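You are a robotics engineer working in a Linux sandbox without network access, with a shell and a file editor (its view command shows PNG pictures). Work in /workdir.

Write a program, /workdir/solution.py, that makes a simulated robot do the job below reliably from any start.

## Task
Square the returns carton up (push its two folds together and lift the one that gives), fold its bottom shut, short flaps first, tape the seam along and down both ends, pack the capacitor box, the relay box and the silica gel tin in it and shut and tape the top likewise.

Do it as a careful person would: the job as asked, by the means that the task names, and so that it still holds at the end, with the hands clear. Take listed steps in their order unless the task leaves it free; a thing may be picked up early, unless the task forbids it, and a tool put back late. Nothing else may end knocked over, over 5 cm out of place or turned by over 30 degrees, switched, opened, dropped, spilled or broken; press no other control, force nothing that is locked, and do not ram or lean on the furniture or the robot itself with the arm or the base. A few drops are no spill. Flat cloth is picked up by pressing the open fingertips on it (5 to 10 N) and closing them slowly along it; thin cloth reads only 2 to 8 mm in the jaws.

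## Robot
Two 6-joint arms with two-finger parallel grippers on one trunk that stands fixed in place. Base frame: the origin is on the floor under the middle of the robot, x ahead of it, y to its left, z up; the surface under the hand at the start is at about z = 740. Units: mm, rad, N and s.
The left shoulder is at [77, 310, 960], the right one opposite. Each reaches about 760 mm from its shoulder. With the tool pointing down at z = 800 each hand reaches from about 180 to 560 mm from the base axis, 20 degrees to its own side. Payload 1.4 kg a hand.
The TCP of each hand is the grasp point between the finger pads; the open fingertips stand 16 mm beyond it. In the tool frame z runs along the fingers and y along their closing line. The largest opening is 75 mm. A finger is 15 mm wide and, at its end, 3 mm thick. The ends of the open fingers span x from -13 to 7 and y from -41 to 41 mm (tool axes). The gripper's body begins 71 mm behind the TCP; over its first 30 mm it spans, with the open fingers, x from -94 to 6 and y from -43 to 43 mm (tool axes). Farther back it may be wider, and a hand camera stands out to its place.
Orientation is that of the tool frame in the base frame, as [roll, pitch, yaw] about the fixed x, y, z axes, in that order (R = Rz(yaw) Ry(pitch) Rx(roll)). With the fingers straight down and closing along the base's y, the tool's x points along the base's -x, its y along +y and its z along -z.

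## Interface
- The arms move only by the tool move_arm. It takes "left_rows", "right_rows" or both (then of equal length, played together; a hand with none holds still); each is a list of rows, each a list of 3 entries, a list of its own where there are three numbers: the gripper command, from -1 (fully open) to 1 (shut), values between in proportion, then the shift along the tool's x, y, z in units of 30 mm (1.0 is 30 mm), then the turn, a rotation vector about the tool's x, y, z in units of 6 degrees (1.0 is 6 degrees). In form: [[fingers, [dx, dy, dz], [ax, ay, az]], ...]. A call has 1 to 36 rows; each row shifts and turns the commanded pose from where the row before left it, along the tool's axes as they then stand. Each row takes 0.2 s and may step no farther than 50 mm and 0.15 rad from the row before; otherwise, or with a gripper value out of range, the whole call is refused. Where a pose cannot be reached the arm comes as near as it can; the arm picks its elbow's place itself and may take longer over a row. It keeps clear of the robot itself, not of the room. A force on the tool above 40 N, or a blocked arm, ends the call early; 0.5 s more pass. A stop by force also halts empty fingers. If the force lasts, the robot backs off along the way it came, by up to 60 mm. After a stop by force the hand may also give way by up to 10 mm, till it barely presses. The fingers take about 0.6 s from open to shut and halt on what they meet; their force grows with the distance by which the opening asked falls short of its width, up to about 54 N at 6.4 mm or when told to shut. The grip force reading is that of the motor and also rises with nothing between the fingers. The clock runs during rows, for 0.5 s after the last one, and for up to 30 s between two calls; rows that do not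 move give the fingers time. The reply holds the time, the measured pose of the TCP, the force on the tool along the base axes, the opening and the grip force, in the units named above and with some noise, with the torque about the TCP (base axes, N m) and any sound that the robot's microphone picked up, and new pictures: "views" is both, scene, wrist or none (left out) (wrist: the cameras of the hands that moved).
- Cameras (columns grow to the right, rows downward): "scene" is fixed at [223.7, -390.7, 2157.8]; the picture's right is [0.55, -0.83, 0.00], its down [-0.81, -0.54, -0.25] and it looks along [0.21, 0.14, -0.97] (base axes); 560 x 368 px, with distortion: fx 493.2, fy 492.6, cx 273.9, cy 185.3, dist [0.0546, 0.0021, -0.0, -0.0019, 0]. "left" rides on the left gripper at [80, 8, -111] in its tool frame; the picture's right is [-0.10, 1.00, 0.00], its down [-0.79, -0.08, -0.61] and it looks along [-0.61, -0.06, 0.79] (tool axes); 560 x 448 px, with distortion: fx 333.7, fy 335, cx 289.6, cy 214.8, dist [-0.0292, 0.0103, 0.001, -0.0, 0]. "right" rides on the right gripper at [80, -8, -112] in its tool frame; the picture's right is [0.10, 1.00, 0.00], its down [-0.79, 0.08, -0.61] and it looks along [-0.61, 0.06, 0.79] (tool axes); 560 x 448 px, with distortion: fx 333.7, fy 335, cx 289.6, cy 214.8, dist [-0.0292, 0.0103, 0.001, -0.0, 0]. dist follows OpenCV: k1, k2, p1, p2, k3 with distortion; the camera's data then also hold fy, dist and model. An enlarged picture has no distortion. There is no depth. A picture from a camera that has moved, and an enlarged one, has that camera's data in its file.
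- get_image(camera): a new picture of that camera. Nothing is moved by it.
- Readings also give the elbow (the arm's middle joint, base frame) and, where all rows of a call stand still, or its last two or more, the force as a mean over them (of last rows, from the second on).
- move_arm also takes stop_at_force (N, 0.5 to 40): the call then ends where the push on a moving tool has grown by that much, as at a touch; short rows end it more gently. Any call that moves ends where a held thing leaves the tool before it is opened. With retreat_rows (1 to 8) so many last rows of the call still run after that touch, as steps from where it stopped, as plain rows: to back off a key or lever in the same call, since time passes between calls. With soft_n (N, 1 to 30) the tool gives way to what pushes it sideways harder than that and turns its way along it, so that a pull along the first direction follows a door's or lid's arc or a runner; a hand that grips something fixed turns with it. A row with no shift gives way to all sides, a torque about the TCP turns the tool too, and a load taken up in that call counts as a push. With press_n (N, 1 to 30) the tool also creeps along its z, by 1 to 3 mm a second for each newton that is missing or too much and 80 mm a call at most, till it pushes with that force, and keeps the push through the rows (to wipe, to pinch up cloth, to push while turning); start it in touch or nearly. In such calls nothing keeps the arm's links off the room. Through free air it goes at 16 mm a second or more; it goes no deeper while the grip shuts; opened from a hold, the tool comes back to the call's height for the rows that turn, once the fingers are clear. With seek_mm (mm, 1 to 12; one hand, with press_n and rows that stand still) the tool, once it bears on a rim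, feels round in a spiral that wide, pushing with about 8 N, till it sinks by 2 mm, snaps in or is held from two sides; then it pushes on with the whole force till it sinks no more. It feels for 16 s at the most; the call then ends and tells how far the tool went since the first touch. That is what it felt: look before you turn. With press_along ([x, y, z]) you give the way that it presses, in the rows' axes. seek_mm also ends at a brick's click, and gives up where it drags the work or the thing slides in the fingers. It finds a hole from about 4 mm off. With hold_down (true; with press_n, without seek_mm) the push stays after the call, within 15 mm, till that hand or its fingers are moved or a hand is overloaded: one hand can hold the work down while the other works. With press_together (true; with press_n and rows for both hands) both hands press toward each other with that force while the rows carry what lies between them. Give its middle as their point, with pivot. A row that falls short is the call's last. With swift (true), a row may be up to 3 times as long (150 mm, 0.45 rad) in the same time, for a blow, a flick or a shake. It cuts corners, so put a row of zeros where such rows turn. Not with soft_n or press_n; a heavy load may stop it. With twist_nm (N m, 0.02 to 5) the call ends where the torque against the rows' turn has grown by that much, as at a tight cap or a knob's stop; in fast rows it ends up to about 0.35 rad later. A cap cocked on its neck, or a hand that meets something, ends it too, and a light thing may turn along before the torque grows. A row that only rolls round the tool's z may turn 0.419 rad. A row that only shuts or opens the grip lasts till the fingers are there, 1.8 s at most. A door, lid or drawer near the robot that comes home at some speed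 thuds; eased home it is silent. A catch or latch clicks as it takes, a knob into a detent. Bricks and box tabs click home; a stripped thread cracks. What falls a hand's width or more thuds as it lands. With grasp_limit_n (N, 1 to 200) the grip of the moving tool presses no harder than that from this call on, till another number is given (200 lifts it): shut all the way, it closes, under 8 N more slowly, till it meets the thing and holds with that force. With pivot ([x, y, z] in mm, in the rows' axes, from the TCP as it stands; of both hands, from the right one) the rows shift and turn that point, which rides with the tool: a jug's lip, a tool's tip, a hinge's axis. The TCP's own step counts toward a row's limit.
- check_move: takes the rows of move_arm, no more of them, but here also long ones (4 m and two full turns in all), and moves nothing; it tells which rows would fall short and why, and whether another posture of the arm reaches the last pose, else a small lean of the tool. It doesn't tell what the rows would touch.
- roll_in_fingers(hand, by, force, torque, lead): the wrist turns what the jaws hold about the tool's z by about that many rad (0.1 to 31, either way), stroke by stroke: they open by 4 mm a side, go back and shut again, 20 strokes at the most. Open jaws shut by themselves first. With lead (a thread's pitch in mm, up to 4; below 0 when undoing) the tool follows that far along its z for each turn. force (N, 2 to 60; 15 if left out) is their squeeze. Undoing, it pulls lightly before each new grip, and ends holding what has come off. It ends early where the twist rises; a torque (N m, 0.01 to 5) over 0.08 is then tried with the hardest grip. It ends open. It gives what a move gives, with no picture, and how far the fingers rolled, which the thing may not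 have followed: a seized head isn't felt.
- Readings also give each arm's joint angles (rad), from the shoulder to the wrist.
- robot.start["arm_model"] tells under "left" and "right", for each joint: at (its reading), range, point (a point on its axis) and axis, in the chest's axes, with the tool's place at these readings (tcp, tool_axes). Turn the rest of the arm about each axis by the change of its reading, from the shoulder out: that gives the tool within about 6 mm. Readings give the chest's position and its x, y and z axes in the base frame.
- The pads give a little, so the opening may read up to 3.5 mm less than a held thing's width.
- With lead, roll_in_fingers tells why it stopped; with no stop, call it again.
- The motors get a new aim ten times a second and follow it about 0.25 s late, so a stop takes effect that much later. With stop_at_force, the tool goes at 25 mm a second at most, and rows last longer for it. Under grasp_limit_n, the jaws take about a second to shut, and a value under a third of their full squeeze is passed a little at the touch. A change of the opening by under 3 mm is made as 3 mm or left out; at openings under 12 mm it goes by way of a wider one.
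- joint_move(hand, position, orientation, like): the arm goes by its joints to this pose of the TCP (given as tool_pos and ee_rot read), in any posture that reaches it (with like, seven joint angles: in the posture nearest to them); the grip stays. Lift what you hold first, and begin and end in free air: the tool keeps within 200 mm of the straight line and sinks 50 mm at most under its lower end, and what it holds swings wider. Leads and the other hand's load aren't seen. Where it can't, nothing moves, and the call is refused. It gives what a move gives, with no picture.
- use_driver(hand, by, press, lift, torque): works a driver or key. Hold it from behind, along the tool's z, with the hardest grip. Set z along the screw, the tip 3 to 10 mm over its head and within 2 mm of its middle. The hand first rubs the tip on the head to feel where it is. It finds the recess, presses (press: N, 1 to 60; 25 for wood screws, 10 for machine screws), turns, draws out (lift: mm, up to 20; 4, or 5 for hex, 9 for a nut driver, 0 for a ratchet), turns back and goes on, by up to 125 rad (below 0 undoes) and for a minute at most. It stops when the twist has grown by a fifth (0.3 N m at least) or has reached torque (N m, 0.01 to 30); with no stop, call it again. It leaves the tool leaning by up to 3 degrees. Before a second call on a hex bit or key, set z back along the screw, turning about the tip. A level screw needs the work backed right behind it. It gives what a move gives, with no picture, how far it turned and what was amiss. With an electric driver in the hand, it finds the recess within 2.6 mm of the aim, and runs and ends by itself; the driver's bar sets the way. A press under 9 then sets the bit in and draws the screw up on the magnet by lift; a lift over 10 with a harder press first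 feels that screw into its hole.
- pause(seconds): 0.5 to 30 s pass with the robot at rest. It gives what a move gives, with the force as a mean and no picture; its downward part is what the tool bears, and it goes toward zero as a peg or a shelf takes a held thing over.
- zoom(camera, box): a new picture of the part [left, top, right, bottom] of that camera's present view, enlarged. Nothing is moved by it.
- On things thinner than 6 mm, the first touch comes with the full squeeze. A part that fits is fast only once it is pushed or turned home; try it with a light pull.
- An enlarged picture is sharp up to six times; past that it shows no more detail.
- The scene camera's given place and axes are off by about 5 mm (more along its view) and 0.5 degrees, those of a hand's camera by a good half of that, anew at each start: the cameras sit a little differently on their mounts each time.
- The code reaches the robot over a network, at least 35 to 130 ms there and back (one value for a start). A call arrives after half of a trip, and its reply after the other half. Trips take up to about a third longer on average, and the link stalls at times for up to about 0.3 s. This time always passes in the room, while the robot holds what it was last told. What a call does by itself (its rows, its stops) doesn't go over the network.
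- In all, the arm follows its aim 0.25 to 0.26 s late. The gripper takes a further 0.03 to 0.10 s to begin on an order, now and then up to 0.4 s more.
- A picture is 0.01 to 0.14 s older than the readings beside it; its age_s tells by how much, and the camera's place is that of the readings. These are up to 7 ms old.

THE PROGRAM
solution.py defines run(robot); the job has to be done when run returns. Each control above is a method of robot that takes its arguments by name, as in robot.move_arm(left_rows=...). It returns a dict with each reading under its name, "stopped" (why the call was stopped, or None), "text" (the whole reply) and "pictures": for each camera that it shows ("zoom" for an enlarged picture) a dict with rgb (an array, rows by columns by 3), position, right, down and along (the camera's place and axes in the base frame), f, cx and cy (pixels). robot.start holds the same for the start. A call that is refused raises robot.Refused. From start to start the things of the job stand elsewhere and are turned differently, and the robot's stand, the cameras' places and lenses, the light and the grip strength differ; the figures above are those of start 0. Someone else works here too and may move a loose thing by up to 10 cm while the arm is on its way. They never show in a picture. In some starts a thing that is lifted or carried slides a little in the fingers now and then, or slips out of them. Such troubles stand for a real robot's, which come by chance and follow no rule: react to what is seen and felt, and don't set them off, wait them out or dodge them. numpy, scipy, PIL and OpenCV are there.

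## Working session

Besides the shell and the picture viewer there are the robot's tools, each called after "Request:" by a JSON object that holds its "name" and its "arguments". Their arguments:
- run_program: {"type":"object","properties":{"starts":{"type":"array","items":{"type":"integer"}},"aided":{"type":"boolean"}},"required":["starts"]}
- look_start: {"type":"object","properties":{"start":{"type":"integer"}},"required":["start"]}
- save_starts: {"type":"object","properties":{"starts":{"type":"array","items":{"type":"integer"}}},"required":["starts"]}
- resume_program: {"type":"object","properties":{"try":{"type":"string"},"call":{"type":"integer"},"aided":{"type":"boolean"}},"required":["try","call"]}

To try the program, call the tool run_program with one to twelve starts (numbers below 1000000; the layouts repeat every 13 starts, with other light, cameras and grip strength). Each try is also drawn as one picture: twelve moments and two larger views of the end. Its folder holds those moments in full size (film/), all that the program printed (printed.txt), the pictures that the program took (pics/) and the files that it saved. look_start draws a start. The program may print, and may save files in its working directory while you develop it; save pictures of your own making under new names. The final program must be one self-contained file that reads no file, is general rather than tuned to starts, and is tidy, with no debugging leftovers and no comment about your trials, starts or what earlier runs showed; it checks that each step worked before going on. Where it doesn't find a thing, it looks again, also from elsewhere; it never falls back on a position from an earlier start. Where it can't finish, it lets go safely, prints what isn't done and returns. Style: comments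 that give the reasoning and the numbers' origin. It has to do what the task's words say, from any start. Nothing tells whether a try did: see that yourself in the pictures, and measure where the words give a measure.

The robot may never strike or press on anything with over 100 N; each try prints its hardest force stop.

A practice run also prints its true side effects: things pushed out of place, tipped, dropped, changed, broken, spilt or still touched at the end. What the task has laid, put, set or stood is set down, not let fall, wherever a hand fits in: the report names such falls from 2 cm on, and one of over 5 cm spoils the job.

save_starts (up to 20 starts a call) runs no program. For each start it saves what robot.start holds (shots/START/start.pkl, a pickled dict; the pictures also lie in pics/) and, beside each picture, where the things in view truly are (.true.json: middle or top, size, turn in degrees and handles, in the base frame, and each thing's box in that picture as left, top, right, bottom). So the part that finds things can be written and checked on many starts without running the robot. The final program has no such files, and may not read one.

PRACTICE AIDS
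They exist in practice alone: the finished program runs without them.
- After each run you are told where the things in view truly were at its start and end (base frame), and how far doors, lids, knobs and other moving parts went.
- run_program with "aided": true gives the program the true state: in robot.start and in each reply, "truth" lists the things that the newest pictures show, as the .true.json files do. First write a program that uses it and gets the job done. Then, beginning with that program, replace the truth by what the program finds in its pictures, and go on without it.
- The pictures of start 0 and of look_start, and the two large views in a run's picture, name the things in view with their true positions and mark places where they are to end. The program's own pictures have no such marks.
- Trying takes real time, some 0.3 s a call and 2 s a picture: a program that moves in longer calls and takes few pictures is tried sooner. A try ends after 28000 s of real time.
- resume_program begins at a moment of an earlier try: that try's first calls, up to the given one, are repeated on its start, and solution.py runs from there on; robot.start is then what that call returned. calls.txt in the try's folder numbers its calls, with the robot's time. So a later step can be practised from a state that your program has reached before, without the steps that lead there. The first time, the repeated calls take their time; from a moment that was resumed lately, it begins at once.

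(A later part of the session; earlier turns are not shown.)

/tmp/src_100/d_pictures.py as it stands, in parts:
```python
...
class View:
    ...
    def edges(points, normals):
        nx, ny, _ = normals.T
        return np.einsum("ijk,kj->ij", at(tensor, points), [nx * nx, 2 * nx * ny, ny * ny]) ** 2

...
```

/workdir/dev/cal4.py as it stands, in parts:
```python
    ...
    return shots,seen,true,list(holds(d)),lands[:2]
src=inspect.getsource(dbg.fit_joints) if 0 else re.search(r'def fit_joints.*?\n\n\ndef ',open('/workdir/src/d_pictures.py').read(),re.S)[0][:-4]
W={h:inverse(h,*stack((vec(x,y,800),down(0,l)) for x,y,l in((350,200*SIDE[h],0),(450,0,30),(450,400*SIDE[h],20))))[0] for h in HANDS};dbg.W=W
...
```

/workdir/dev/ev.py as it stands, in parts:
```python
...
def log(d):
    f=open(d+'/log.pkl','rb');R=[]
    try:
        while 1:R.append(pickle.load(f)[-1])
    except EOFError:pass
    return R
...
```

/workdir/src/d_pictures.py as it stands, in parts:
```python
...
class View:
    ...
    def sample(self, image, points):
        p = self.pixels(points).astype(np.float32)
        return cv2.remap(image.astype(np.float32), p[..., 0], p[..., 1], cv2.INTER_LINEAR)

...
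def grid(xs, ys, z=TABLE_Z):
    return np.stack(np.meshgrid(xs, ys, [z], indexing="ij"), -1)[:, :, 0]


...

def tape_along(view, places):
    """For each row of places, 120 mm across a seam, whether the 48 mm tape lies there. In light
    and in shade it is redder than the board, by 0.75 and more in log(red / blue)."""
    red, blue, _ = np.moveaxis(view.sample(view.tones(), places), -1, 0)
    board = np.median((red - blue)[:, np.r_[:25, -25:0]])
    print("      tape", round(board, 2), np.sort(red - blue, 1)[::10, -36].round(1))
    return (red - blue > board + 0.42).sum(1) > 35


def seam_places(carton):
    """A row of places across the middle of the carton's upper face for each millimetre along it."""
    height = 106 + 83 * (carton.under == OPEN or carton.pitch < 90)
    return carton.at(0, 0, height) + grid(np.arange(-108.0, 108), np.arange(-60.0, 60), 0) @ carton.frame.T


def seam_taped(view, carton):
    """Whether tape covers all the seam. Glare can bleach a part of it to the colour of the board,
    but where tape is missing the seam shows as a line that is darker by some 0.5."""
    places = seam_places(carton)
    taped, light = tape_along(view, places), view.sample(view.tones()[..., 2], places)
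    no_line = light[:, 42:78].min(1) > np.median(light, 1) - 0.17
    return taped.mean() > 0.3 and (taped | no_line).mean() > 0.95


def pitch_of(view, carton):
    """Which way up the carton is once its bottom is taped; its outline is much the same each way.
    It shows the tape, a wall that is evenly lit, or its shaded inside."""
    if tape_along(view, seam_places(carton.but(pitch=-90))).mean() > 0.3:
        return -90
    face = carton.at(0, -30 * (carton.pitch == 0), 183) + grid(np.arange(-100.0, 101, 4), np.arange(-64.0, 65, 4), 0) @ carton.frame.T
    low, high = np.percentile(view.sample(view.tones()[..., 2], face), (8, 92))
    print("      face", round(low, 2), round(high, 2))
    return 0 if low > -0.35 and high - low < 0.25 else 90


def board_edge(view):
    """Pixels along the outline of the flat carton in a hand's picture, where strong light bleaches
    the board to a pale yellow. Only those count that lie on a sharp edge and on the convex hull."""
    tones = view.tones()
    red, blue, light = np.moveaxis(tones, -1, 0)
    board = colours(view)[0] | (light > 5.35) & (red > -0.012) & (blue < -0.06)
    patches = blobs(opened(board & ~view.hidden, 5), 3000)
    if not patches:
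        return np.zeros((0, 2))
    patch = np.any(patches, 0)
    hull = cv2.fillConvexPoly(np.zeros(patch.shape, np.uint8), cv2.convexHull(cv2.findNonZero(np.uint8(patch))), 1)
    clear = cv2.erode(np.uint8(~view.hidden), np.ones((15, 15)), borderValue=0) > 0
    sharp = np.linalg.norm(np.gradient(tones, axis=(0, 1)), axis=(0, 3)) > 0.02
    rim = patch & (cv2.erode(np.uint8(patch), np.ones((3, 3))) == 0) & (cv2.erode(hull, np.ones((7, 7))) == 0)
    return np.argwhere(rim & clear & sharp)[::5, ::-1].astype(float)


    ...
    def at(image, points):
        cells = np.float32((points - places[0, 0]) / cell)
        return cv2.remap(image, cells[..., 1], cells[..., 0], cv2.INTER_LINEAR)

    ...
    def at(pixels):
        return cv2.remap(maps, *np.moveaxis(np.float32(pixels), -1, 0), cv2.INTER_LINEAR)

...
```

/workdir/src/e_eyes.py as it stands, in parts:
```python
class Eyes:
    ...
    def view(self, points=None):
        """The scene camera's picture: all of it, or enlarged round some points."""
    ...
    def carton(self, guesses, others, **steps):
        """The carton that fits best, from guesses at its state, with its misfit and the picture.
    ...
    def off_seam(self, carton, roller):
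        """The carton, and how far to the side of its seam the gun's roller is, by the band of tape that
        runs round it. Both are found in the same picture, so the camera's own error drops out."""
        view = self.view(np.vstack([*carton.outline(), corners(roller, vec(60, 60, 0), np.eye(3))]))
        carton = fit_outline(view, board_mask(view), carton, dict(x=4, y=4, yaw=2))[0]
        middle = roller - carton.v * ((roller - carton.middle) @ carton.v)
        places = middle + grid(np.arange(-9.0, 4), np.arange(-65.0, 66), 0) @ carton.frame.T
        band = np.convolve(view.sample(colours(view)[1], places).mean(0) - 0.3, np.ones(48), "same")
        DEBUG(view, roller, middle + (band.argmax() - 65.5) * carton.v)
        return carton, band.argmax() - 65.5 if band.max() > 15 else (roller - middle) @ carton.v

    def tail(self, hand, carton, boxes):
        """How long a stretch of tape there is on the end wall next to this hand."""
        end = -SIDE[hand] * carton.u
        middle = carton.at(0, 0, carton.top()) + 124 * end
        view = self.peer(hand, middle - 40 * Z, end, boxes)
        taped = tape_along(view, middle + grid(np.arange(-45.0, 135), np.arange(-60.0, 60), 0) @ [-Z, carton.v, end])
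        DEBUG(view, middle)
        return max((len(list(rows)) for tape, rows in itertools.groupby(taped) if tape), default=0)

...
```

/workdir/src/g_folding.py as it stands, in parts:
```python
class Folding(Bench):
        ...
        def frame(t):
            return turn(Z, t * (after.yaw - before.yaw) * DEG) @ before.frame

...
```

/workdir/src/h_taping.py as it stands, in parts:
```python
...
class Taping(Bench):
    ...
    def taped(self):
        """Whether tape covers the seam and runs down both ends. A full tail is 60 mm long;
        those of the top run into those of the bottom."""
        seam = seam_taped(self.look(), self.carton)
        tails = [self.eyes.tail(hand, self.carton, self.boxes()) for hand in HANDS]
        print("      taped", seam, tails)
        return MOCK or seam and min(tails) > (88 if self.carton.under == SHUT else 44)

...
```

```bash
cd /workdir; cat > /tmp/e.py <<'EOF'
import sys; sys.path.insert(0,'dev'); from sub import *
cut('d_pictures.py','def tape_along(','def board_edge(','''def tape_along(view, places):
    """For each row of places, 120 mm across a seam, whether the 48 mm tape lies there. In light
    and in shade it is redder than the board, by 0.75 and more in log(red / blue)."""
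    red, blue, _ = np.moveaxis(view.sample(view.tones(), places), -1, 0)
    board = np.median((red - blue)[:, np.r_[:25, -25:0]])
    return (red - blue > board + 0.42).sum(1) > 35


def seam_places(carton):
    """A row of places across the middle of the carton's upper face for each millimetre along it."""
    height = 106 + 83 * (carton.under == OPEN or carton.pitch < 90)
    return carton.at(0, 0, height) + grid(np.arange(-113.0, 114), np.arange(-60.0, 60), 0) @ carton.frame.T


def seam_taped(view, carton):
    """Whether tape covers all the seam. Glare can bleach the tape to the colour of the board, so it is
    the seam that is looked for: where bare, it is a line that is darker by 0.3 than both its sides."""
    light = cv2.blur(view.sample(view.tones(0.6)[..., 2], seam_places(carton)[:, 46:75]), (1, 5))
    line = np.minimum(light[:, :-10], light[:, 10:]) - light[:, 5:-5]
    return (line.max(1) > 0.2).sum() < 3


def pitch_of(view, carton):
    """Which way up the carton is once its bottom is taped; its outline is much the same each way.
    It shows its shaded inside, or an evenly lit face, with or without the tape's two edges."""
    tones = cv2.blur(view.sample(view.tones(), seam_places(carton.but(pitch=-90))), (1, 15))
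    steps = np.linalg.norm(tones[:, 6:] - tones[:, :-6], axis=-1).mean(0)
    low, high = np.percentile(tones[:, np.r_[:20, -20:0], 2], (8, 92))
    if low > -0.35 and high - low < 0.25 and np.minimum(steps[:-48], steps[48:]).max() > 0.07:
        return -90
    face = carton.at(0, -30 * (carton.pitch == 0), 183) + grid(np.arange(-100.0, 101, 4), np.arange(-64.0, 65, 4), 0) @ carton.frame.T
    low, high = np.percentile(view.sample(view.tones()[..., 2], face), (8, 92))
    return 0 if low > -0.35 and high - low < 0.25 else 90


''')
cut('e_eyes.py','        places = middle + grid(np.arange(-9.0, 4)','    def tail(','''        places = middle + grid(np.arange(0.0, 14), np.arange(-85.0, 86), 0) @ carton.frame.T
        red = np.clip(view.sample(view.tones()[..., 0], places).mean(0) / 0.12, -1, 1)
        # The band is 48 mm wide. Only its near edge stands out, against the mat: 20 mm of that, then 40 mm of red.
        match = np.correlate(red, np.r_[-np.ones(20), np.ones(40)] / 60, "valid")
        print("      band", match.max().round(2), match.argmax() - 38, round((roller - middle) @ carton.v))
        return carton, match.argmax() - 38 if match.max() > 0.8 else (roller - middle) @ carton.v

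''')
sub('h_taping.py','min(tails) > (88 if self.carton.under == SHUT else 44)','min(tails) > (94 if self.carton.under == SHUT else 50)')
EOF
python3 /tmp/e.py; cat dev/ev.py; cat dev/har.py
```

```text
import sys;sys.path.insert(0,'/workdir/dev')
from har import *
def log(d):
    f=open(d+'/log.pkl','rb');R=[]
    try:
        while 1:R.append(pickle.load(f)[-1])
    except EOFError:pass
    return R
N=r'\[ *(-?\d+) +(-?\d+) +(-?\d+)\]'
def holds(d):
    R=log(d);L=open(d+'/out.txt').read().split('\n')
    for l,l2 in zip(L,L[1:]):
        m=re.match(r' +(take_good:6\d|put_good:7[01]) t=(\d+) \| (l|r) '+N+r'.* w=([\d.]+)',l)
        if not m:continue
        h=HANDS[m[3]=='r'];w=float(m[7]);r=min((r for r in R if abs(r['clock']-int(m[2]))<.6),key=lambda r:abs(r['clock']-int(m[2])))
        P=vec(*r[h+'_tool_pos']),Rotation.from_euler('xyz',r[h+'_ee_rot']).as_matrix()
        gs=[(n,vec(*map(int,g))) for n,*g in re.findall('(cap|rel|sil)'+N,l2)]
        if gs:
            n,g=min(gs,key=lambda g:np.linalg.norm(g[1]-P[0]))
            if np.linalg.norm(g-P[0])<55:yield h,n,g,P
def true_flat(d):
    import json
    t=json.load(open(d+'/pics/000_scene.true.json'));t=t['things'] if isinstance(t,dict) else t
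    return {x['name']:x for x in t}
if __name__=='__main__':
  for d in sorted(glob.glob('/workdir/runs/%s_start*'%sys.argv[1])):
    job=pickle.load(open(d+'/ck_1.pkl','rb'))[0];E=job.JE
    txt=open(d+'/out.txt').read()
    a=re.findall(r'look t=\d+ C\((-?\d+),(-?\d+),y-?\d+,p90.*\n.*mid=\[ *(-?\d+)\. +(-?\d+)\.',txt);a=np.float32(a)
    print(d[-3:],'frame',np.median(a[:,:2]-a[:,2:],0),*[f"\n    {h[0]}.{n}@{g[:2].astype(int)} dir{np.round(Q[1][:2,1],1)} raw{(P[0]-g)@P[1][:,1]:.0f} cor{(Q[0]-g)@Q[1][:,1]:.0f}" for h,n,g,P in list(holds(d))[::2][:4] for Q in [corrected(h,P,E[h])]])
# development harness for the real program: logging, pictures, truth comparison, checkpoints
from dbg import *
import dbg,time,traceback
from lay import layout
class Counter:
    def __init__(s,robot,n=0):s.robot,s.n,s.start=robot,n,robot.start;s.Refused=getattr(robot,'Refused',RuntimeError)
    def __getattr__(s,k):
        f=getattr(s.robot,k)
        def g(**a):s.n+=1;return f(**a)
        return g
WATCH=set();J=[None];NP=[0];VERB=[1]
def pic(view,name,things=(),marks=()):
    im=view.rgb[:,:,::-1].copy()
    if view.hidden.any():
        m=view.hidden.astype(np.uint8);im[cv2.dilate(m,np.ones((3,3)))>m]=(255,255,0)
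    for th in things:
        m=view.drawn(th.outline() if hasattr(th,'outline') else [th.top+th.rim()[0]]);im[cv2.dilate(m,np.ones((3,3)))>m]=(255,0,0)
    for p in marks:cv2.circle(im,np.int32(view.pixels(p)).tolist(),3,(0,0,255),-1)
    NP[0]+=1;f=f'v{NP[0]:03d}_{name}';cv2.imwrite(f+'.jpg',im);pickle.dump(view,open(f+'.pkl','wb'));return f
def desc(c):
    if isinstance(c,Carton):return f'C({c.x:.0f},{c.y:.0f},y{c.yaw:.0f},p{c.pitch:.0f},s{c.skew:.0f})'
    if isinstance(c,Gun):return f'G({c.x:.0f},{c.y:.0f},y{c.yaw:.0f})'
    if isinstance(c,Good):return f'{c.name[:3]}({np.round(c.top).astype(int)},y{c.yaw:.0f})'
    return str(c)
def tstate(tag=''):
    a=J[0].arms
    if MOCK:return
    t=truth(a);o=[]
    for n,x in sorted(t.items()):
        if 'now' in x:
            if abs(x['now'])>=4 and n!='back wall' and not(n=='right wall' and 'left wall' in t):o.append(''.join(w[0] for w in n.replace('back','k').split()).upper()+f"={x['now']:.0f}")
        elif n=='carton':
            o.append(f"{np.array(x['centre']).astype(int)} y{x['yaw']+90:.0f} t{x['tilt']}")
            th=t['left wall']['now'] if 'left wall' in t else t['right wall']['now'] if 'right wall' in t else 180-t['back wall']['now'] if 'back wall' in t else 90
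            u=turn(Z,x['yaw']*DEG)@X;v=np.cross(Z,u);c=vec(*x['centre'])
            if x['tilt']<20:o.append(f"mid={np.round(c+85*np.cos(th*DEG)*u)[:2]}")
            else:
                e=85*np.cos(th*DEG)*u+87*np.sin(th*DEG)*v;e2=85*np.cos(th*DEG)*u-87*np.sin(th*DEG)*v;m=J[0].carton.middle
                o.append(f"mid={np.round(min(c+e,c+e2,key=lambda p:np.linalg.norm((p-m)[:2])))[:2]}")
        elif n in Good.SIZES and (J[0].carton.under==SHUT or tag=='end'):o.append(f"{n[:3]}{np.array(x['centre']).astype(int)}y{x['yaw']:.0f}t{x['tilt']}")
        elif 'tape' in n and 'gun' not in n:o.append(str(x))
        elif 'gun' in n and isinstance(J[0].held.get('right',[0])[0],Gun):o.append(f"gun{np.round((vec(*x['centre'])-J[0].carton.at(0,0,J[0].carton.top()))@J[0].carton.frame)} y{x['yaw']:.0f} t{x['tilt']}")
    if t:print('   T',tag,*o)
    return t
_fit=fit_outline;LAST=[None]
def fit2(view,mask,guess,steps):
    r=_fit(view,mask,guess,steps)
    if LAST[0] is not view:print('   fit',pic(view,'fit',[r[0]]),desc(r[0]),f'{r[1]:.3f}')
    LAST[0]=view;return r
dbg.fit_outline=fit2
_rim=match_rim
def rim2(view,guess,reach,*a,**k):
    r=_rim(view,guess,reach,*a,**k)
    if reach<200:print('   rim',pic(view,'rim',[r[0]]),desc(r[0]),f'{r[1]:.2f}')
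    return r
dbg.match_rim=rim2
_sol=match_solid
def sol2(view,guess,*a):
    if MOCK:return guess,1.
    r=_sol(view,guess,*a);print('   solid',pic(view,'solid',[r[0]]),desc(guess),desc(r[0]),f'{r[1]:.2f}');return r
dbg.match_solid=sol2
def traced(cls,name,after=None):
    f=getattr(cls,name)
    def g(s,*a,**k):
        r=f(s,*a,**k)
        if after:after(s,r,a)
        return r
    setattr(cls,name,g)
if MOCK:
    Eyes.carton=lambda s,g,o,**k:(g[0].but(skew=float(os.environ.get('SK',70))) if g[0].skew==70 else g[0],0.,None);dbg.flap_angle=lambda v,c,s:c.flaps[s];dbg.pitch_of=lambda v,c:c.pitch;dbg.seam_taped=lambda *a:True;dbg.tape_along=lambda *a:[1];_r2=rim2;dbg.match_rim=lambda v,g,reach,*a:(g,1.) if reach==14 else _r2(v,g,reach,*a);traced(Bench,'survey',lambda s,r,a:setattr(Table,'update',lambda *a:None));Bench.still_there=lambda s:True;Eyes.off_seam=lambda s,c,r:(c,0);Job.mind_gun=lambda s:0;Job.mind_flaps=lambda *s:0;Bench.find_gun=lambda s:setattr(s,'gun',s.gun or Gun(496,-468,-12));_f2=fit2;dbg.fit_outline=lambda v,m,g,st:(g,0.) if isinstance(g,Gun) else _f2(v,m,g,st)
traced(Bench,'look',lambda s,r,a:(print(f'  look t={s.arms.reading["clock"]:.0f}',desc(s.carton)),tstate()))
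traced(Bench,'plan_shove',lambda s,r,a:print('  shove',desc(a[0]),'->',desc(r[1][-1]),[(g[0].round(),g[2][:,2].round(1)) for g in r[0].values()]))
dbg.DEBUG=lambda v,*m:pic(v,'tip',marks=m)
dbg.PINCH=PINCH=[30]
def SNAP(j,cam='scene',things=(),marks=(),r=260):
    if MOCK:return
    v=j.eyes.around(j.carton.at(0,0,180),r) if cam=='scene' else j.eyes.from_hand(cam)
    v.hidden[:]=False;print('   snap',pic(v,cam,things,marks));return v
dbg.SNAP=SNAP
def _mv(s,r,a):
    if sys._getframe(2).f_code.co_name=="go":return
    if VERB[0]:one(s,f'  {sys._getframe(2).f_code.co_name}:{sys._getframe(2).f_lineno}'+('' if r in(True,None) else ' STOP'),list(a[0]) if isinstance(a[0],dict) else HANDS)
    if VERB[0]>1 or sys._getframe(2).f_code.co_name in WATCH:tstate()
traced(Arms,'land',lambda s,r,a:print('   land',a[0],round(r)))
for n in('move','fingers'):traced(Arms,n,_mv)
import gt,re;Gun.side=1
def _go(s,r,a):
    o='';A=s.arms
    if not MOCK and 'go' in WATCH:
        t=truth(A);g=[x for n,x in t.items() if 'gun' in n]
        if g and 'carton' in t:o=gt.line(g[0],t['carton'],{n:x['now'] for n,x in t.items() if 'now' in x},*A.pose('right'),s.carton.middle,s.carton.yaw,TAPING.axes,TAPING.at)
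    I=lambda v:str(np.round(v).astype(int).tolist()).replace(' ','')
    print('     @',I(a[-1][:3]),'sh',I(r),'F',I(A.force('right')@s.carton.frame+4.5*Z),'t',I(s.trim),'e',I(s.error),'rip',A.sounds.count('rip'),re.sub(r'\[ +','[',re.sub(' +',' ',o)))
traced(Strip,'go',_go)
def find_ck(st):
    best=None
    for f in glob.glob('/workdir/runs/*/ck_*.idx'):
        v=np.loadtxt(f);d=abs(v[0]-st['clock'])*.3+np.abs(v[1:]-np.r_[st['left_tool_pos'],st['right_tool_pos']]).max()
        if best is None or d<best[0]:best=d,f
    print('ck',best);return best[1][:-3]+'pkl'
def go(robot,verb=1,first=None,last=None,extra=()):
    """runs the job's steps with checkpoints; resumes at the checkpoint named in dev/resume.txt"""
    quiet();VERB[0]=verb;r=Counter(robot);k0=0
    if robot.start['clock']>1 or MOCK and os.environ.get('CK'):
        f=os.environ.get('CK') or find_ck(robot.start)
        job,r.n,k0,NP[0]=pickle.load(open(f,'rb'));JOINT_ERRORS.update(job.__dict__.get('JE',{}));job.arms.robot=r;print('resumed',f,robot.start['clock'],job.arms.reading['clock'])
        for k,v in dict(held={},trial=0,gun_home=None).items():job.__dict__.setdefault(k,v)
        job.arms.__dict__.setdefault('unsure',set());job.table.__dict__.setdefault('near',MAP[job.table.edge,0,0])
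        if MOCK:robot.r=dict(job.arms.reading);Table.update=lambda *a:None
    else:job=Job(r)
    J[0]=job;t0=time.time()
    for i,(name,f) in enumerate(job.steps()):
        if i<(k0 if first is None else first):continue
        if i:
            job.JE=dict(JOINT_ERRORS);job.arms.robot=None;rd=job.arms.reading;job.arms.reading={k:v for k,v in rd.items() if k not in('pictures','truth')}
            pickle.dump((job,r.n,i,NP[0]),open(f'ck_{i}.pkl','wb'));job.arms.robot=r
            np.savetxt(f'ck_{i}.idx',np.r_[rd['clock'],rd['left_tool_pos'],rd['right_tool_pos']])
        if last is not None and i>last:break
        print(f'== {i} {name} call={r.n} t={job.arms.reading["clock"]:.0f} real={time.time()-t0:.0f} cpu={time.process_time():.0f}')
        try:ok=job.attempt(name,f)
        except Exception as e:
            print('FAILED',name,repr(e));traceback.print_exc(file=sys.stdout,limit=-3);ok=False
        if not ok:print('GAVE UP',name);tstate();job.attempt('stand back',job.stand_back);break
    else:job.stand_back();print('DONE')
    print('END t=%.0f'%job.arms.reading['clock']);tstate('end')
```

```bash
cd /workdir; cat src/a_geometry.py src/b_motion.py
```

```text
import contextlib
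import copy
import functools
import itertools
import re

import cv2
import numpy as np
from scipy.optimize import least_squares, minimize
from scipy.spatial import ConvexHull
from scipy.spatial.transform import Rotation

# ----------------------------------------------------------------------------- geometry
# Lengths are in mm, forces in N. Joint angles are in rad, all other angles in degrees.
X, Y, Z = np.eye(3)
DEG = np.pi / 180
HANDS = ("left", "right")
SIDE = {"left": 1, "right": -1}
OTHER = {"left": "right", "right": "left"}
TABLE_Z = 740.0


def vec(*a):
    return np.array(a, float)


def unit(v):
    return v / np.linalg.norm(v)


def turn(axis, rad):
    """Rotation matrices about a unit axis, for one angle or an array of them."""
    k = np.array([[0, -axis[2], axis[1]], [axis[2], 0, -axis[0]], [-axis[1], axis[0], 0]])
    a = np.asarray(rad, float)[..., None, None]
    return np.eye(3) + np.sin(a) * k + (1 - np.cos(a)) * (k @ k)


def rotvec(R):
    return Rotation.from_matrix(R).as_rotvec()


def wrap(degrees, period=360):
    return (degrees + period / 2) % period - period / 2


def stack(poses):
    """Poses (position, orientation) as one array of positions and one of orientations."""
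    return [np.array(part) for part in zip(*poses)]


def down(heading=0.0, lean=0.0, side=0.0, roll=0.0):
    """Tool orientation. From straight down, the fingertips lean ahead along the heading and
    then to its left (side); roll turns the hand about its fingers."""
    straight = np.diag([-1.0, 1.0, -1.0])
    return turn(Z, heading * DEG) @ turn(X, side * DEG) @ turn(Y, -lean * DEG) @ straight @ turn(Z, roll * DEG)


# ----------------------------------------------------------------------------- the arms
# Link lengths and joint ranges are those of robot.start["arm_model"], written as a base
# yaw, three pitch joints, a wrist yaw and a wrist roll.
UPPER, FORE, WRIST = 264.0, vec(245, 0, 60), 74.0
FLANGE_TO_TCP = vec(44, 0, 166.3)
TOOL_AHEAD = np.array([[0, 0, 1], [0, 1, 0], [-1, 0, 0]], float)
LOW = vec(-2.58, -1.536, 0.035, -1.536, -1.536, -2.059)
HIGH = vec(2.58, 2.059, 3.054, 1.536, 1.536, 2.059)
# Joint stiffness in N m/rad, from the lag of the tool behind its command under known pushes.
STIFFNESS = vec(280, 350, 350, 30, 11.5, 9)
FINGERTIP, CAMERA = vec(-3, 0, 16), vec(84, 0, -117)
# How much farther each joint is turned than its motor reads. It is measured at the start of the job.
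JOINT_ERRORS = {hand: np.zeros(6) for hand in HANDS}


def shoulder(hand):
    return vec(60, 300 * SIDE[hand], 960)


def forward(hand, q):
    """Joint angles (..., 6) -> TCP, tool axes, a point on each joint's axis, those axes."""
    R1 = turn(Z, q[..., 0])
    p2 = shoulder(hand) + R1 @ vec(20, 0, 0)
    R2 = R1 @ turn(Y, q[..., 1])
    p3 = p2 + R2 @ (UPPER * Z)
    R3 = R2 @ turn(Y, q[..., 2] - np.pi / 2)
    p4 = p3 + R3 @ FORE
    R4 = R3 @ turn(Y, q[..., 3])
    p5 = p4 + R4 @ (WRIST * X)
    R5 = R4 @ turn(Z, q[..., 4])
    R = R5 @ turn(X, q[..., 5]) @ TOOL_AHEAD
    points = [shoulder(hand), p2, p3, p4, p5, p5]
    return p5 + R @ FLANGE_TO_TCP, R, points, [Z, R1 @ Y, R1 @ Y, R1 @ Y, R4 @ Z, R5 @ X]


def inverse(hand, p, R):
    """Poses -> joint angles (elbow up) and the margin: rad left to the nearest joint stop,
    or, in units of 200 mm, the spare reach or the wrist's distance from the arm's own base.
    Below 0 the pose is out of reach. The robot also keeps the hand's camera 70 mm off the upper arm,
    and the wrist off its trunk, which it meets when the arm swings inward by over 80 degrees."""
    w = p - R @ FLANGE_TO_TCP - shoulder(hand)
    base = np.arctan2(w[..., 1], w[..., 0])
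    M = turn(Z, -base) @ R @ TOOL_AHEAD.T
    pitch = np.arctan2(-M[..., 2, 0], M[..., 0, 0])
    yaw = np.arcsin(np.clip(M[..., 1, 0], -1, 1))
    roll = np.arctan2(-M[..., 1, 2], M[..., 1, 1])
    x = np.hypot(w[..., 0], w[..., 1]) - WRIST * np.cos(pitch) - 20
    z = w[..., 2] + WRIST * np.sin(pitch)
    reach, fore = np.hypot(x, z), np.linalg.norm(FORE)
    bend = np.arccos(np.clip((reach ** 2 - UPPER ** 2 - fore ** 2) / (2 * UPPER * fore), -1, 1))
    lift = np.arctan2(x, z) - np.arctan2(fore * np.sin(bend), UPPER + fore * np.cos(bend))
    elbow = bend + np.arctan2(FORE[2], FORE[0])
    q = np.stack([base, lift, elbow, wrap(pitch - lift - elbow + np.pi / 2, 2 * np.pi), yaw, roll], -1)
    camera = (turn(Z, -base) @ (p + R @ CAMERA - shoulder(hand))[..., None])[..., 0] - 20 * X
    upper = turn(Y, lift) @ Z
    gap = np.linalg.norm(camera - upper * np.maximum((camera * upper).sum(-1, keepdims=True), 0), axis=-1)
    motors = q - JOINT_ERRORS[hand]
    return q, np.min([np.minimum(motors - LOW, HIGH - motors).min(-1), (UPPER + fore - 8 - reach) / 200, (x - 60) / 200,
                      (gap - 72) / 100, 1.43 + SIDE[hand] * base], 0)


def corrected(hand, pose, by):
    """The pose that the tool gets to when the joints turn on by these angles."""
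    q = inverse(hand, *pose)[0]
    (p0, p1), (R0, R1) = forward(hand, np.array([q, q + by]))[:2]
    return p1 + pose[0] - p0, R1


def place(hand, R, point, where, force=None, weights=()):
    """The command that brings a point of the tool to a place. It lies so far beyond that the
    soft joints push with `force` there and bear the weights ((tool point, N), ...)."""
    p = where - R @ point
    loads = [(p + R @ at, newtons * Z) for at, newtons in weights] + ([] if force is None else [(where, force)])
    if not loads:
        return p, R
    q = inverse(hand, p, R)[0]
    points, axes = forward(hand, q)[2:]
    torque = sum((np.cross(axes, (at - np.array(points)) / 1000) @ f for at, f in loads))
    return forward(hand, q + torque / STIFFNESS)[:2]


def tip(hand, R, where, force=None):
    return place(hand, R, FINGERTIP, where, force)


# ----------------------------------------------------------------------------- clearances
# The hand as balls (x, y, z, radius in the tool frame), from its given spans and from how
# its fingers and camera look in the pictures. The first four of a finger are its tip.
FINGER_BALLS = vec([-7, 1.5, 12, 4], [2, 1.5, 12, 4], [-14, 3, -6, 6], [0, 3, -6, 6], [-26, 5, -28, 8],
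                   [-3, 7, -28, 9], [-50, 9, -50, 10], [-25, 10, -52, 13], [-5, 11, -52, 13], [-80, 10, -62, 12])
BODY_BALLS = vec(*[[x, y, -78, 14] for x in (-80, -44, -8) for y in (-32, 0, 32)],
                 *[[-44, 0, z, 31] for z in (-105, -135, -165)],
                 [-80, 0, -100, 18], [15, 0, -120, 9], [45, 0, -120, 9])
FINGERTIP_BALLS = [0, 1, 2, 3, 10, 11, 12, 13]
# (from joint, to joint, share of the way, radius) along wrist, forearm and upper arm
LINK_BALLS = ([(4, 3, t, 37) for t in (0.5, 1)] + [(3, 2, t, 38) for t in (0.2, 0.4, 0.6, 0.8)]
              + [(3, 2, 1, 48)] + [(2, 1, t, 44) for t in (0.3, 0.6, 0.9)])


def hand_balls(hand, grip):
    finger = FINGER_BALLS + vec(0, 18.75 * (1 - grip), 0, 0)
    return np.vstack([finger, finger * vec(1, -1, 1, 1), BODY_BALLS, [*CAMERA + 8 * SIDE[hand] * Y, 22]])


def arm_balls(hand, q, tool_balls):
    """Centres (..., n, 3) and radii of the balls that stand for an arm with its hand."""
    p, R, joints, axes = forward(hand, q)
    tool = p[..., None, :] + tool_balls[:, :3] @ np.swapaxes(R, -1, -2)
    links = [joints[a] + (joints[b] - joints[a]) * t for a, b, t, _ in LINK_BALLS]
    motor = [joints[4] + axes[4] * out for out in (35, 62)]  # the wrist's yaw motor stands out by 90 mm
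    radii = np.r_[tool_balls[:, 3], [r for *_, r in LINK_BALLS], 33, 33]
    return np.concatenate([tool, np.stack(links + motor, -2)], -2), radii


def box(centre, size, R=np.eye(3)):
    return np.array(centre, float), np.array(size, float) / 2, R


def box_gaps(balls, boxes):
    """For each ball, its distance from the nearest box (below 0: how deep it is inside)."""
    centres, radii = balls
    gaps = np.full(centres.shape[:-1], 1e3)
    for centre, half, R in boxes:
        d = np.abs((centres - centre) @ R) - half
        gaps = np.minimum(gaps, np.linalg.norm(np.maximum(d, 0), axis=-1) + np.minimum(d.max(-1), 0))
    return gaps - radii


def ball_gap(a, b):
    d = np.linalg.norm(a[0][..., :, None, :] - b[0][..., None, :, :], axis=-1)
    return (d - a[1][:, None] - b[1]).min((-1, -2))


# The table; the robot's crossbar, as far out as check_move refuses the hand's camera; its mast;
# and the next table to the left, on which a heat sealer stands with its arm raised.
FIXED = [box((500, 0, TABLE_Z - 100), (3000, 3000, 200)), box((48, 0, 755), (236, 860, 210)),
         box((-35, 0, 1300), (70, 70, 900)), box((720, 990, TABLE_Z), (1000, 1000, 500))]


def arm_gaps(hand, balls, boxes):
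    """Like box_gaps, with all that is fixed. The robot also stops a hand 72 mm from the other shoulder."""
    return np.minimum(box_gaps(balls, boxes + FIXED), np.linalg.norm(balls[0] - shoulder(OTHER[hand]), axis=-1) - balls[1] - 72)


# ----------------------------------------------------------------------------- motion
NOTHING = np.zeros((0, 4))


class Trouble(Exception):
    """A step did not work out."""


class Arms:
    """Moves the two arms, and keeps track of the commanded poses that rows start from."""

    def __init__(self, robot):
        self.robot = robot
        self.reading = robot.start
        self.command = {h: self.pose(h) for h in HANDS}
        self.grip = {h: float(np.clip(1 - self.width(h) / 37.5, -1, 1)) for h in HANDS}
        self.load = dict.fromkeys(HANDS, NOTHING)  # balls of what a hand carries
        self.unsure = set()  # hands whose commanded pose is known only roughly
        self.sounds = []
        self.random = np.random.default_rng(0)

    def as_read(self, hand):
        return vec(*self.reading[hand + "_tool_pos"]), Rotation.from_euler("xyz", self.reading[hand + "_ee_rot"]).as_matrix()

    def pose(self, hand):
        return corrected(hand, self.as_read(hand), JOINT_ERRORS[hand])

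    def correct(self, hand, errors):
        self.command[hand] = corrected(hand, self.command[hand], errors - JOINT_ERRORS[hand])
        JOINT_ERRORS[hand] = errors

    def point(self, hand, point=FINGERTIP):
        p, R = self.pose(hand)
        return p + R @ point

    def force(self, hand):
        return vec(*self.reading[hand + "_wrist_force"])

    def width(self, hand):
        return self.reading[hand + "_grip_width"]

    def joints(self, hand):
        return inverse(hand, *self.command[hand])[0]

    def balls(self, hand, q=None, grip=None):
        tool = np.vstack([hand_balls(hand, self.grip[hand] if grip is None else grip), self.load[hand]])
        return arm_balls(hand, self.joints(hand) if q is None else q, tool)

    def play(self, paths, settle=1, **options):
        """Runs paths (hand: one pose a row) together. Returns whether they ran to their end."""
        count = max(len(path) for path in paths.values()) + settle
        paths = {h: list(path) + [path[-1]] * (count - len(path)) for h, path in paths.items()}
        for first in range(0, count, 36):
            rows = {}
            for hand, path in paths.items():
                part = path[first:first + 36]
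                told = [corrected(hand, pose, -JOINT_ERRORS[hand]) for pose in (self.command[hand], *part)]
                rows[hand + "_rows"] = [[self.grip[hand], (R0.T @ (p - p0) / 30).tolist(), (rotvec(R0.T @ R) / (6 * DEG)).tolist()]
                                        for (p0, R0), (p, R) in zip(told, told[1:])]
                self.command[hand] = part[-1]
            self.reading = self.robot.move_arm(**rows, **options)
            self.sounds += re.findall("rip|snap|thud", str(self.reading.get("heard")))
            if self.reading["stopped"] or "out of reach" in self.reading["text"]:
                # The robot takes its command back to about where the tool has got to.
                self.command.update({hand: self.pose(hand) for hand in paths})
                self.unsure.update(paths)
                return False
        return True

    def move(self, *stations, step=20.0, swing=0.1, settle=1, **options):
        """Straight lines through stations ({hand: pose}); the hands reach each one together.
        step (mm) and swing (rad) are the most that a row of 0.2 s covers."""
        paths = {h: [self.command[h]] for h in stations[0]}
        for station in stations:
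            legs = {h: (p - paths[h][-1][0], rotvec(paths[h][-1][1].T @ R)) for h, (p, R) in station.items()}
            n = int(max(max(np.linalg.norm(d) / step, np.linalg.norm(w) / swing) for d, w in legs.values())) + 1
            for hand, (d, w) in legs.items():
                p, R = paths[hand][-1]
                paths[hand] += [(p + d * i / n, R @ Rotation.from_rotvec(w * i / n).as_matrix())
                                for i in range(1, n + 1)]
        return self.play({h: path[1:] for h, path in paths.items()}, settle, **options)

    def wait(self, seconds):
        self.reading = self.robot.pause(seconds=seconds)

    def shifted(self, hand, by):
        p, R = self.command[hand]
        return p + by, R

    def fingers(self, grips, rows=3, **options):
        self.grip.update(grips)
        self.play({h: [self.command[h]] for h in grips}, rows - 1, **options)

    def make_up(self, hand):
        """Makes up for the millimetres by which the soft arm has come to rest beside its aim."""
        short = (self.command[hand][0] - self.pose(hand)[0]) * vec(1, 1, 0)
        if np.linalg.norm(short) > 3:
            self.move({hand: self.shifted(hand, short)}, step=5)

    def land(self, hand, level, drop=50, force=6):
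        """Lowers a hand until it meets something at about this level, and gives its fingertips' height."""
        p, R = self.command[hand]
        for share in (1, 1.7, 2.4):
            self.move({hand: (p - drop * Z, R)}, step=2.5, stop_at_force=share * force)
            self.command[hand] = vec(p[0], p[1], self.command[hand][0][2]), R  # a touch leaves it on its line
            if self.point(hand)[2] < level + 9:  # higher up, the joints' friction may have passed for a touch
                break
        return self.point(hand)[2]

    def room(self, hand, p, R, boxes, grip=None, other=None, pinched=()):
        """How comfortable poses are, in mm: the least of the clearance (the fingertips, which
        are to touch things, aside) and the reach margin, with 0.01 rad counted as 1 mm.
        In a pinch, the fingers are clear of all but the boxes that are pinched."""
        q, spare = inverse(hand, p, R)
        room, within = 100 * spare, spare > 0
        if within.any():
            balls = self.balls(hand, q[within], grip)
            gaps = np.minimum(np.delete(arm_gaps(hand, balls, boxes), [] if pinched else FINGERTIP_BALLS, -1).min(-1),
                              box_gaps(balls, pinched)[:, 2 * len(FINGER_BALLS):].min(-1))
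            room[within] = np.minimum(room[within], gaps if other is None else np.minimum(gaps, ball_gap(balls, other) - 10))
        return room

    def least_room(self, hand, poses, boxes, grip=None, other=None):
        return self.room(hand, *stack(poses), boxes, grip, other).min()

    def easiest(self, hand, options, poses, boxes, grip=None, enough=10.0):
        """The first of the options whose poses leave enough room, or else the one that leaves most."""
        return max(options, key=lambda option: min(enough, self.least_room(hand, poses(option), boxes, grip)))

    def route(self, hand, goal, other, boxes, margin):
        """Joint angles of a way to `goal` that keeps clear of the boxes and the other arm's balls,
        and its clearances. It is direct if it can be, else found by a two-tree random search and
        shortened. Like a rubber band, it is then pushed off whatever it passes closely."""
        start = self.joints(hand)

        def gaps(q):
            balls, spare = self.balls(hand, q), inverse(hand, *forward(hand, q)[:2])[1]
            return np.concatenate([arm_gaps(hand, balls, boxes), np.stack([ball_gap(balls, other) - 10, 1000 * spare], -1)], -1)

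        def clearance(q):
            return gaps(q).min(-1)

        def spread(way, apart):
            marks = np.r_[0, np.cumsum(np.abs(np.diff(way, axis=0)).max(1))]
            return np.array([np.interp(np.linspace(0, marks[-1], 3 + int(marks[-1] / apart)), marks, q) for q in np.transpose(way)]).T

        ends = [(forward(hand, q)[0], clearance(q) - 2) for q in (start, goal)]

        def free(*way):
            q = spread(way, 0.035)
            p = forward(hand, q)[0]
            # Near its ends the way may be as tight as those ends are.
            need = np.min([c + 0.2 * np.linalg.norm(p - e, axis=1) for e, c in ends], 0)
            return bool((clearance(q) >= np.minimum(need, margin)).all())

        trees = [[(start, None)], [(goal, None)]]
        way = [start, goal] if free(start, goal) else None
        for trial in range(1500):
            if way:
                break
            tree, far = trees[trial % 2], trees[1 - trial % 2]
            middle = start + (goal - start) * self.random.random()
            aim = np.clip(middle + self.random.normal(size=6) * vec(0.3, 0.4, 0.5, 0.6, 0.5, 0.5) * (1 + trial / 500),
                          LOW + 0.1, HIGH - vec(0.1, 0.1, 0.5, 0.1, 0.2, 0.1))
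            aim[2], aim[4] = max(aim[2], 0.45), max(aim[4], -1.33)
            near = min(tree, key=lambda node: np.abs(node[0] - aim).sum())
            aim = near[0] + (aim - near[0]) * min(1.0, self.random.uniform(0.1, 0.7) / np.abs(aim - near[0]).max())
            if not free(near[0], aim):
                continue
            tree.append((aim, near))
            meet = min(far, key=lambda node: np.abs(node[0] - aim).sum())
            if free(aim, meet[0]):
                halves = []
                for node in (tree[-1], meet):
                    halves.append([])
                    while node:
                        halves[-1].append(node[0])
                        node = node[1]
                way = (halves[0][::-1] + halves[1])[::-1 if trial % 2 else 1]
        if not way:
            raise Trouble("no clear way for the %s arm" % hand)
        for _ in range(30 if len(way) > 2 else 0):
            i, j = sorted(self.random.choice(len(way) - 1, 2, replace=False))
            a = way[i] + (way[i + 1] - way[i]) * self.random.random()
            b = way[j] + (way[j + 1] - way[j]) * self.random.random()
            if free(a, b):
                way = way[:i + 1] + [a, b] + way[j + 1:]
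        band = spread(way, 0.07)
        for _ in range(20 if clearance(band).min() < 40 else 0):
            crowding = np.exp(-gaps(band[1:-1, None] + 0.01 * np.eye(7, 6)).clip(min=0) / 9).sum(-1)
            slope = crowding[:, :6] - crowding[:, 6:]
            band[1:-1] += 0.3 * np.diff(band, 2, axis=0) - 0.02 * slope / (np.linalg.norm(slope, axis=1, keepdims=True) + 0.04)
            way = band.copy() if free(*band) else way
        way = spread(way, 0.004)
        return way, clearance(way)

    def reset(self, hand):
        """Rows are steps, so an error in the commanded pose would last. A move by joints sets it anew."""
        p, R = corrected(hand, self.command[hand], -JOINT_ERRORS[hand])
        self.unsure.remove(hand)
        with contextlib.suppress(self.robot.Refused):
            self.reading = self.robot.joint_move(hand=hand, position=p.tolist(), like=list(self.reading[hand + "_joint angles"]),
                                                 orientation=Rotation.from_matrix(R).as_euler("xyz").tolist())

    def travel(self, goals, boxes, grips=None, margin=22.0, step=42.0):
        """Takes hands through free air to their goal poses, one after the other, or together
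        where their ways allow it. The grips change before the hands set off."""
        ways, ends = {}, {}
        for hand, goal in goals.items():
            ends[hand], spare = inverse(hand, *goal)
            if spare < 0:
                raise Trouble("a pose is out of the %s arm's reach" % hand)
        for hand in self.unsure & set(goals):
            self.reset(hand)
        wait = 2 * any(self.grip[hand] != grip for hand, grip in (grips or {}).items())
        self.grip.update(grips or {})
        # A hand whose goal is still taken up by the other arm goes second.
        for hand in sorted(goals, key=lambda h: -ball_gap(self.balls(h, ends[h]), self.balls(OTHER[h]))):
            other = OTHER[hand]
            fine, clear = self.route(hand, ends[hand], self.balls(other, ends[other] if ways else None), boxes, margin)
            ps, Rs = forward(hand, fine)[:2]
            length = np.maximum(np.linalg.norm(np.diff(ps, axis=0), axis=1) / step,
                                np.linalg.norm(rotvec(np.swapaxes(Rs[:-1], 1, 2) @ Rs[1:]), axis=1) / 0.125)
            # The arm follows late and so cuts corners, the less the slower it goes.
            length = np.r_[0, np.cumsum(length / np.clip(clear[1:] / 50, 0.4, 1))]
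            marks = np.linspace(0, length[-1], 2 + int(length[-1]))[1:]
            ways[hand] = np.vstack([fine[[0] * wait], fine[np.searchsorted(length, marks[:-1])], ends[hand]])
        count = max(len(q) for q in ways.values())
        both = [self.balls(h, q[np.minimum(np.arange(count), len(q) - 1)]) for h, q in ways.items()]
        together = len(both) == 2 and ball_gap(*both).min() > 40
        for group in [list(ways)] if together else [[h] for h in ways]:
            if not self.play({h: list(zip(*forward(h, ways[h])[:2])) for h in group}):
                raise Trouble("an arm was stopped on its way")
```

```bash
cd /workdir; export OMP_NUM_THREADS=1; cat > dev/lat.py <<'EOF'
import re,glob,sys,numpy as np,collections
S=collections.OrderedDict()
for d in sorted(glob.glob(f'/workdir/runs/{sys.argv[1]}_start*')):
    seen=set();v0=None
    for l in open(d+'/out.txt'):
        if l.startswith('== '):seen=set();n=0
        m=re.match(r'     @ \[(-?\d+),(-?\d+),(-?\d+)\] sh \[(-?\d+),(-?\d+),(-?\d+)\].*rip \d+ .*?\[(-?\d+) (-?\d+)',l)
        if not m:continue
        k=(int(m[1]),int(m[2]),int(m[3]))
        if k==(172,-68,-8):n+=1
        if n>1:continue
        j=0
        while (k,j) in seen:j+=1
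        seen.add((k,j));S.setdefault((k,j),[]).append((int(m[8]),int(m[5])))
for k,v in S.items():
    v=np.array(v)
    if len(v)>5:print(k,len(v),'v %.1f±%.1f'%(v[:,0].mean(),v[:,0].std()),'[%d %d]'%(v[:,0].min(),v[:,0].max()),'sh %.1f'%v[:,1].mean())
EOF
python3 dev/lat.py 101; python3 dev/seam.py 101; python3 dev/face.py | cut -c1-200
```

```text
((172, -68, -8), 0) 19 v 5.2±6.1 [-2 23] sh 0.1
((146, -68, -8), 0) 19 v 3.2±5.7 [-3 18] sh 0.2
((136, -68, -8), 0) 19 v 8.9±5.0 [3 23] sh -5.3
((136, -68, -8), 1) 19 v 6.7±5.1 [0 20] sh -2.6
((136, -56, -8), 0) 19 v 5.4±5.4 [-2 21] sh -1.4
((136, -44, -8), 0) 19 v 4.2±5.2 [-2 20] sh -0.2
((136, -32, -8), 0) 19 v 4.0±5.5 [-3 19] sh 0.1
((136, -20, -8), 0) 19 v 3.1±4.4 [-3 14] sh 0.1
((136, -8, -8), 0) 19 v 3.2±4.2 [-4 13] sh -0.2
((112, 23, 0), 0) 19 v -6.5±4.5 [-13 2] sh 8.6
((112, 12, 2), 0) 19 v -4.7±5.3 [-15 6] sh 7.1
((112, 12, 2), 1) 19 v 1.6±4.2 [-6 9] sh 0.8
((90, 12, 8), 0) 19 v 5.4±5.2 [-4 12] sh -3.8
((68, 12, 8), 0) 19 v 1.4±5.2 [-8 9] sh -0.8
((46, 12, 8), 0) 19 v 0.2±4.7 [-8 7] sh -0.2
((25, 12, 8), 0) 19 v -0.6±4.0 [-9 6] sh 0.1
((25, 12, 8), 1) 19 v -1.0±4.6 [-9 7] sh 1.5
((0, 12, 12), 0) 19 v 1.5±5.0 [-7 9] sh -2.7
((-25, 12, 21), 0) 19 v 1.2±5.1 [-9 8] sh -3.3
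((-50, 12, 30), 0) 19 v 0.1±5.8 [-10 10] sh -2.2
((-72, 12, 38), 0) 19 v -2.4±5.7 [-12 8] sh -0.4
((-94, 12, 46), 0) 19 v -4.5±5.9 [-15 6] sh 1.4
((-112, 12, 52), 0) 19 v -6.5±6.6 [-20 4] sh 3.7
((-122, 12, 52), 0) 19 v -4.2±7.1 [-18 6] sh 1.5
((-132, 12, 52), 0) 14 v -3.3±7.4 [-14 8] sh -0.7
((-142, -8, 52), 0) 19 v -3.4±7.1 [-16 5] sh 1.6
((-136, -9, 52), 0) 19 v -0.7±6.2 [-13 7] sh 1.1
((-136, -9, 52), 1) 19 v -0.6±6.9 [-13 12] sh 1.5
((-136, -22, 52), 0) 19 v 1.3±6.6 [-11 12] sh -0.5
((-136, -34, 52), 0) 19 v 1.4±6.2 [-9 12] sh -0.7
((-136, -46, 52), 0) 19 v 1.2±6.7 [-9 11] sh -0.2
((-136, -58, 52), 0) 19 v 1.3±6.6 [-10 11] sh -0.2
((-136, -67, 52), 0) 19 v 1.1±6.4 [-10 11] sh -0.2
((-205, 55, 22), 0) 19 v -6.2±7.2 [-18 6] sh 5.9
((190, 45, 12), 0) 19 v -21.4±13.0 [-43 -4] sh 6.7
tape 44 0.12/-0.04/0.05 0.13/-0.04/0.06 0.15/-0.02/0.06 0.18/0.03/0.05 0.19/0.01/0.06 0.28/-0.00/0.05 0.29/0.00/0.04 0.31/0.04/0.05 0.34/-0.01/0.05 0.35/-0.01/0.05 0.35/0.04/0.04 0.35/0.05/0.04 0.38/0
up 14 0.07/-2.24/1.95 0.08/-2.37/2.08 0.08/-2.37/2.17 0.09/-1.75/1.55 0.09/-2.45/2.22 0.10/-2.13/1.90 0.10/-2.36/2.05 0.11/-2.09/1.68 0.12/-2.05/1.63 0.13/-1.61/1.37 0.13/-1.76/1.58 0.13/-2.31/2.08 0.
```

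```bash
cd /workdir; export OMP_NUM_THREADS=1; cat > dev/lat.py <<'EOF'
import re,glob,sys,numpy as np,collections
S=collections.OrderedDict()
for d in sorted(glob.glob(f'/workdir/runs/{sys.argv[1]}_start*')):
    seen=set();v0=None
    for l in open(d+'/out.txt'):
        if l.startswith('== '):seen=set();n=0
        m=re.match(r'     @ \[(-?\d+),(-?\d+),(-?\d+)\] sh \[(-?\d+),(-?\d+),(-?\d+)\].* e \[-?\d+,(-?\d+),.*rip \d+ .*?\[(-?\d+) (-?\d+)',l)
        if not m:continue
        k=(int(m[1]),int(m[2]),int(m[3]))
        if k==(172,-68,-8):n+=1;v0=int(m[9]);e0=None
        elif e0 is None:e0=int(m[7]);b0=int(m[9])+int(m[5])
        if n>1 or e0 is None or int(m[7])!=e0:continue
        j=0
        while (k,j) in seen:j+=1
        seen.add((k,j));S.setdefault((k,j),[]).append((int(m[9]),int(m[9])-b0))
print(*['%s %d: %.0f±%.0f rel %.0f±%.0f'%(k[0],len(v),v[:,0].mean(),v[:,0].std(),v[:,1].mean(),v[:,1].std()) for k,v in S.items() for v in [np.array(v)] if len(v)>5],sep='\n')
EOF
python3 dev/lat.py 101
```

```text
(146, -68, -8) 19: 3±6 rel -0±1
(136, -68, -8) 19: 9±5 rel 6±2
(136, -68, -8) 19: 7±5 rel 3±1
(136, -56, -8) 19: 5±5 rel 2±1
(136, -44, -8) 19: 4±5 rel 1±1
(136, -32, -8) 19: 4±5 rel 1±1
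(136, -20, -8) 18: 3±4 rel 0±1
(136, -8, -8) 18: 3±4 rel 0±2
(112, 23, 0) 18: -7±4 rel -9±2
(112, 12, 2) 18: -5±5 rel -8±4
(112, 12, 2) 18: 1±4 rel -1±2
(90, 12, 8) 18: 5±5 rel 3±3
(68, 12, 8) 18: 1±5 rel -2±3
(46, 12, 8) 18: 0±5 rel -3±3
(25, 12, 8) 18: -1±4 rel -3±3
(25, 12, 8) 18: -1±5 rel -4±2
(0, 12, 12) 18: 1±5 rel -1±4
(-25, 12, 21) 18: 1±5 rel -2±3
(-50, 12, 30) 18: -0±6 rel -3±4
(-72, 12, 38) 18: -3±6 rel -5±4
(-94, 12, 46) 18: -5±6 rel -7±5
(-112, 12, 52) 18: -7±7 rel -9±5
(-122, 12, 52) 18: -4±7 rel -7±6
(-132, 12, 52) 13: -4±8 rel -6±7
(-142, -8, 52) 18: -4±7 rel -6±6
(-136, -9, 52) 18: -1±6 rel -4±5
(-136, -9, 52) 18: -1±7 rel -3±6
(-136, -22, 52) 18: 1±6 rel -2±5
(-136, -34, 52) 18: 1±6 rel -2±5
(-136, -46, 52) 18: 1±7 rel -2±5
(-136, -58, 52) 18: 1±7 rel -2±5
(-136, -67, 52) 18: 1±6 rel -2±5
(-205, 55, 22) 18: -6±7 rel -9±7
(190, 45, 12) 18: -21±13 rel -24±13
```

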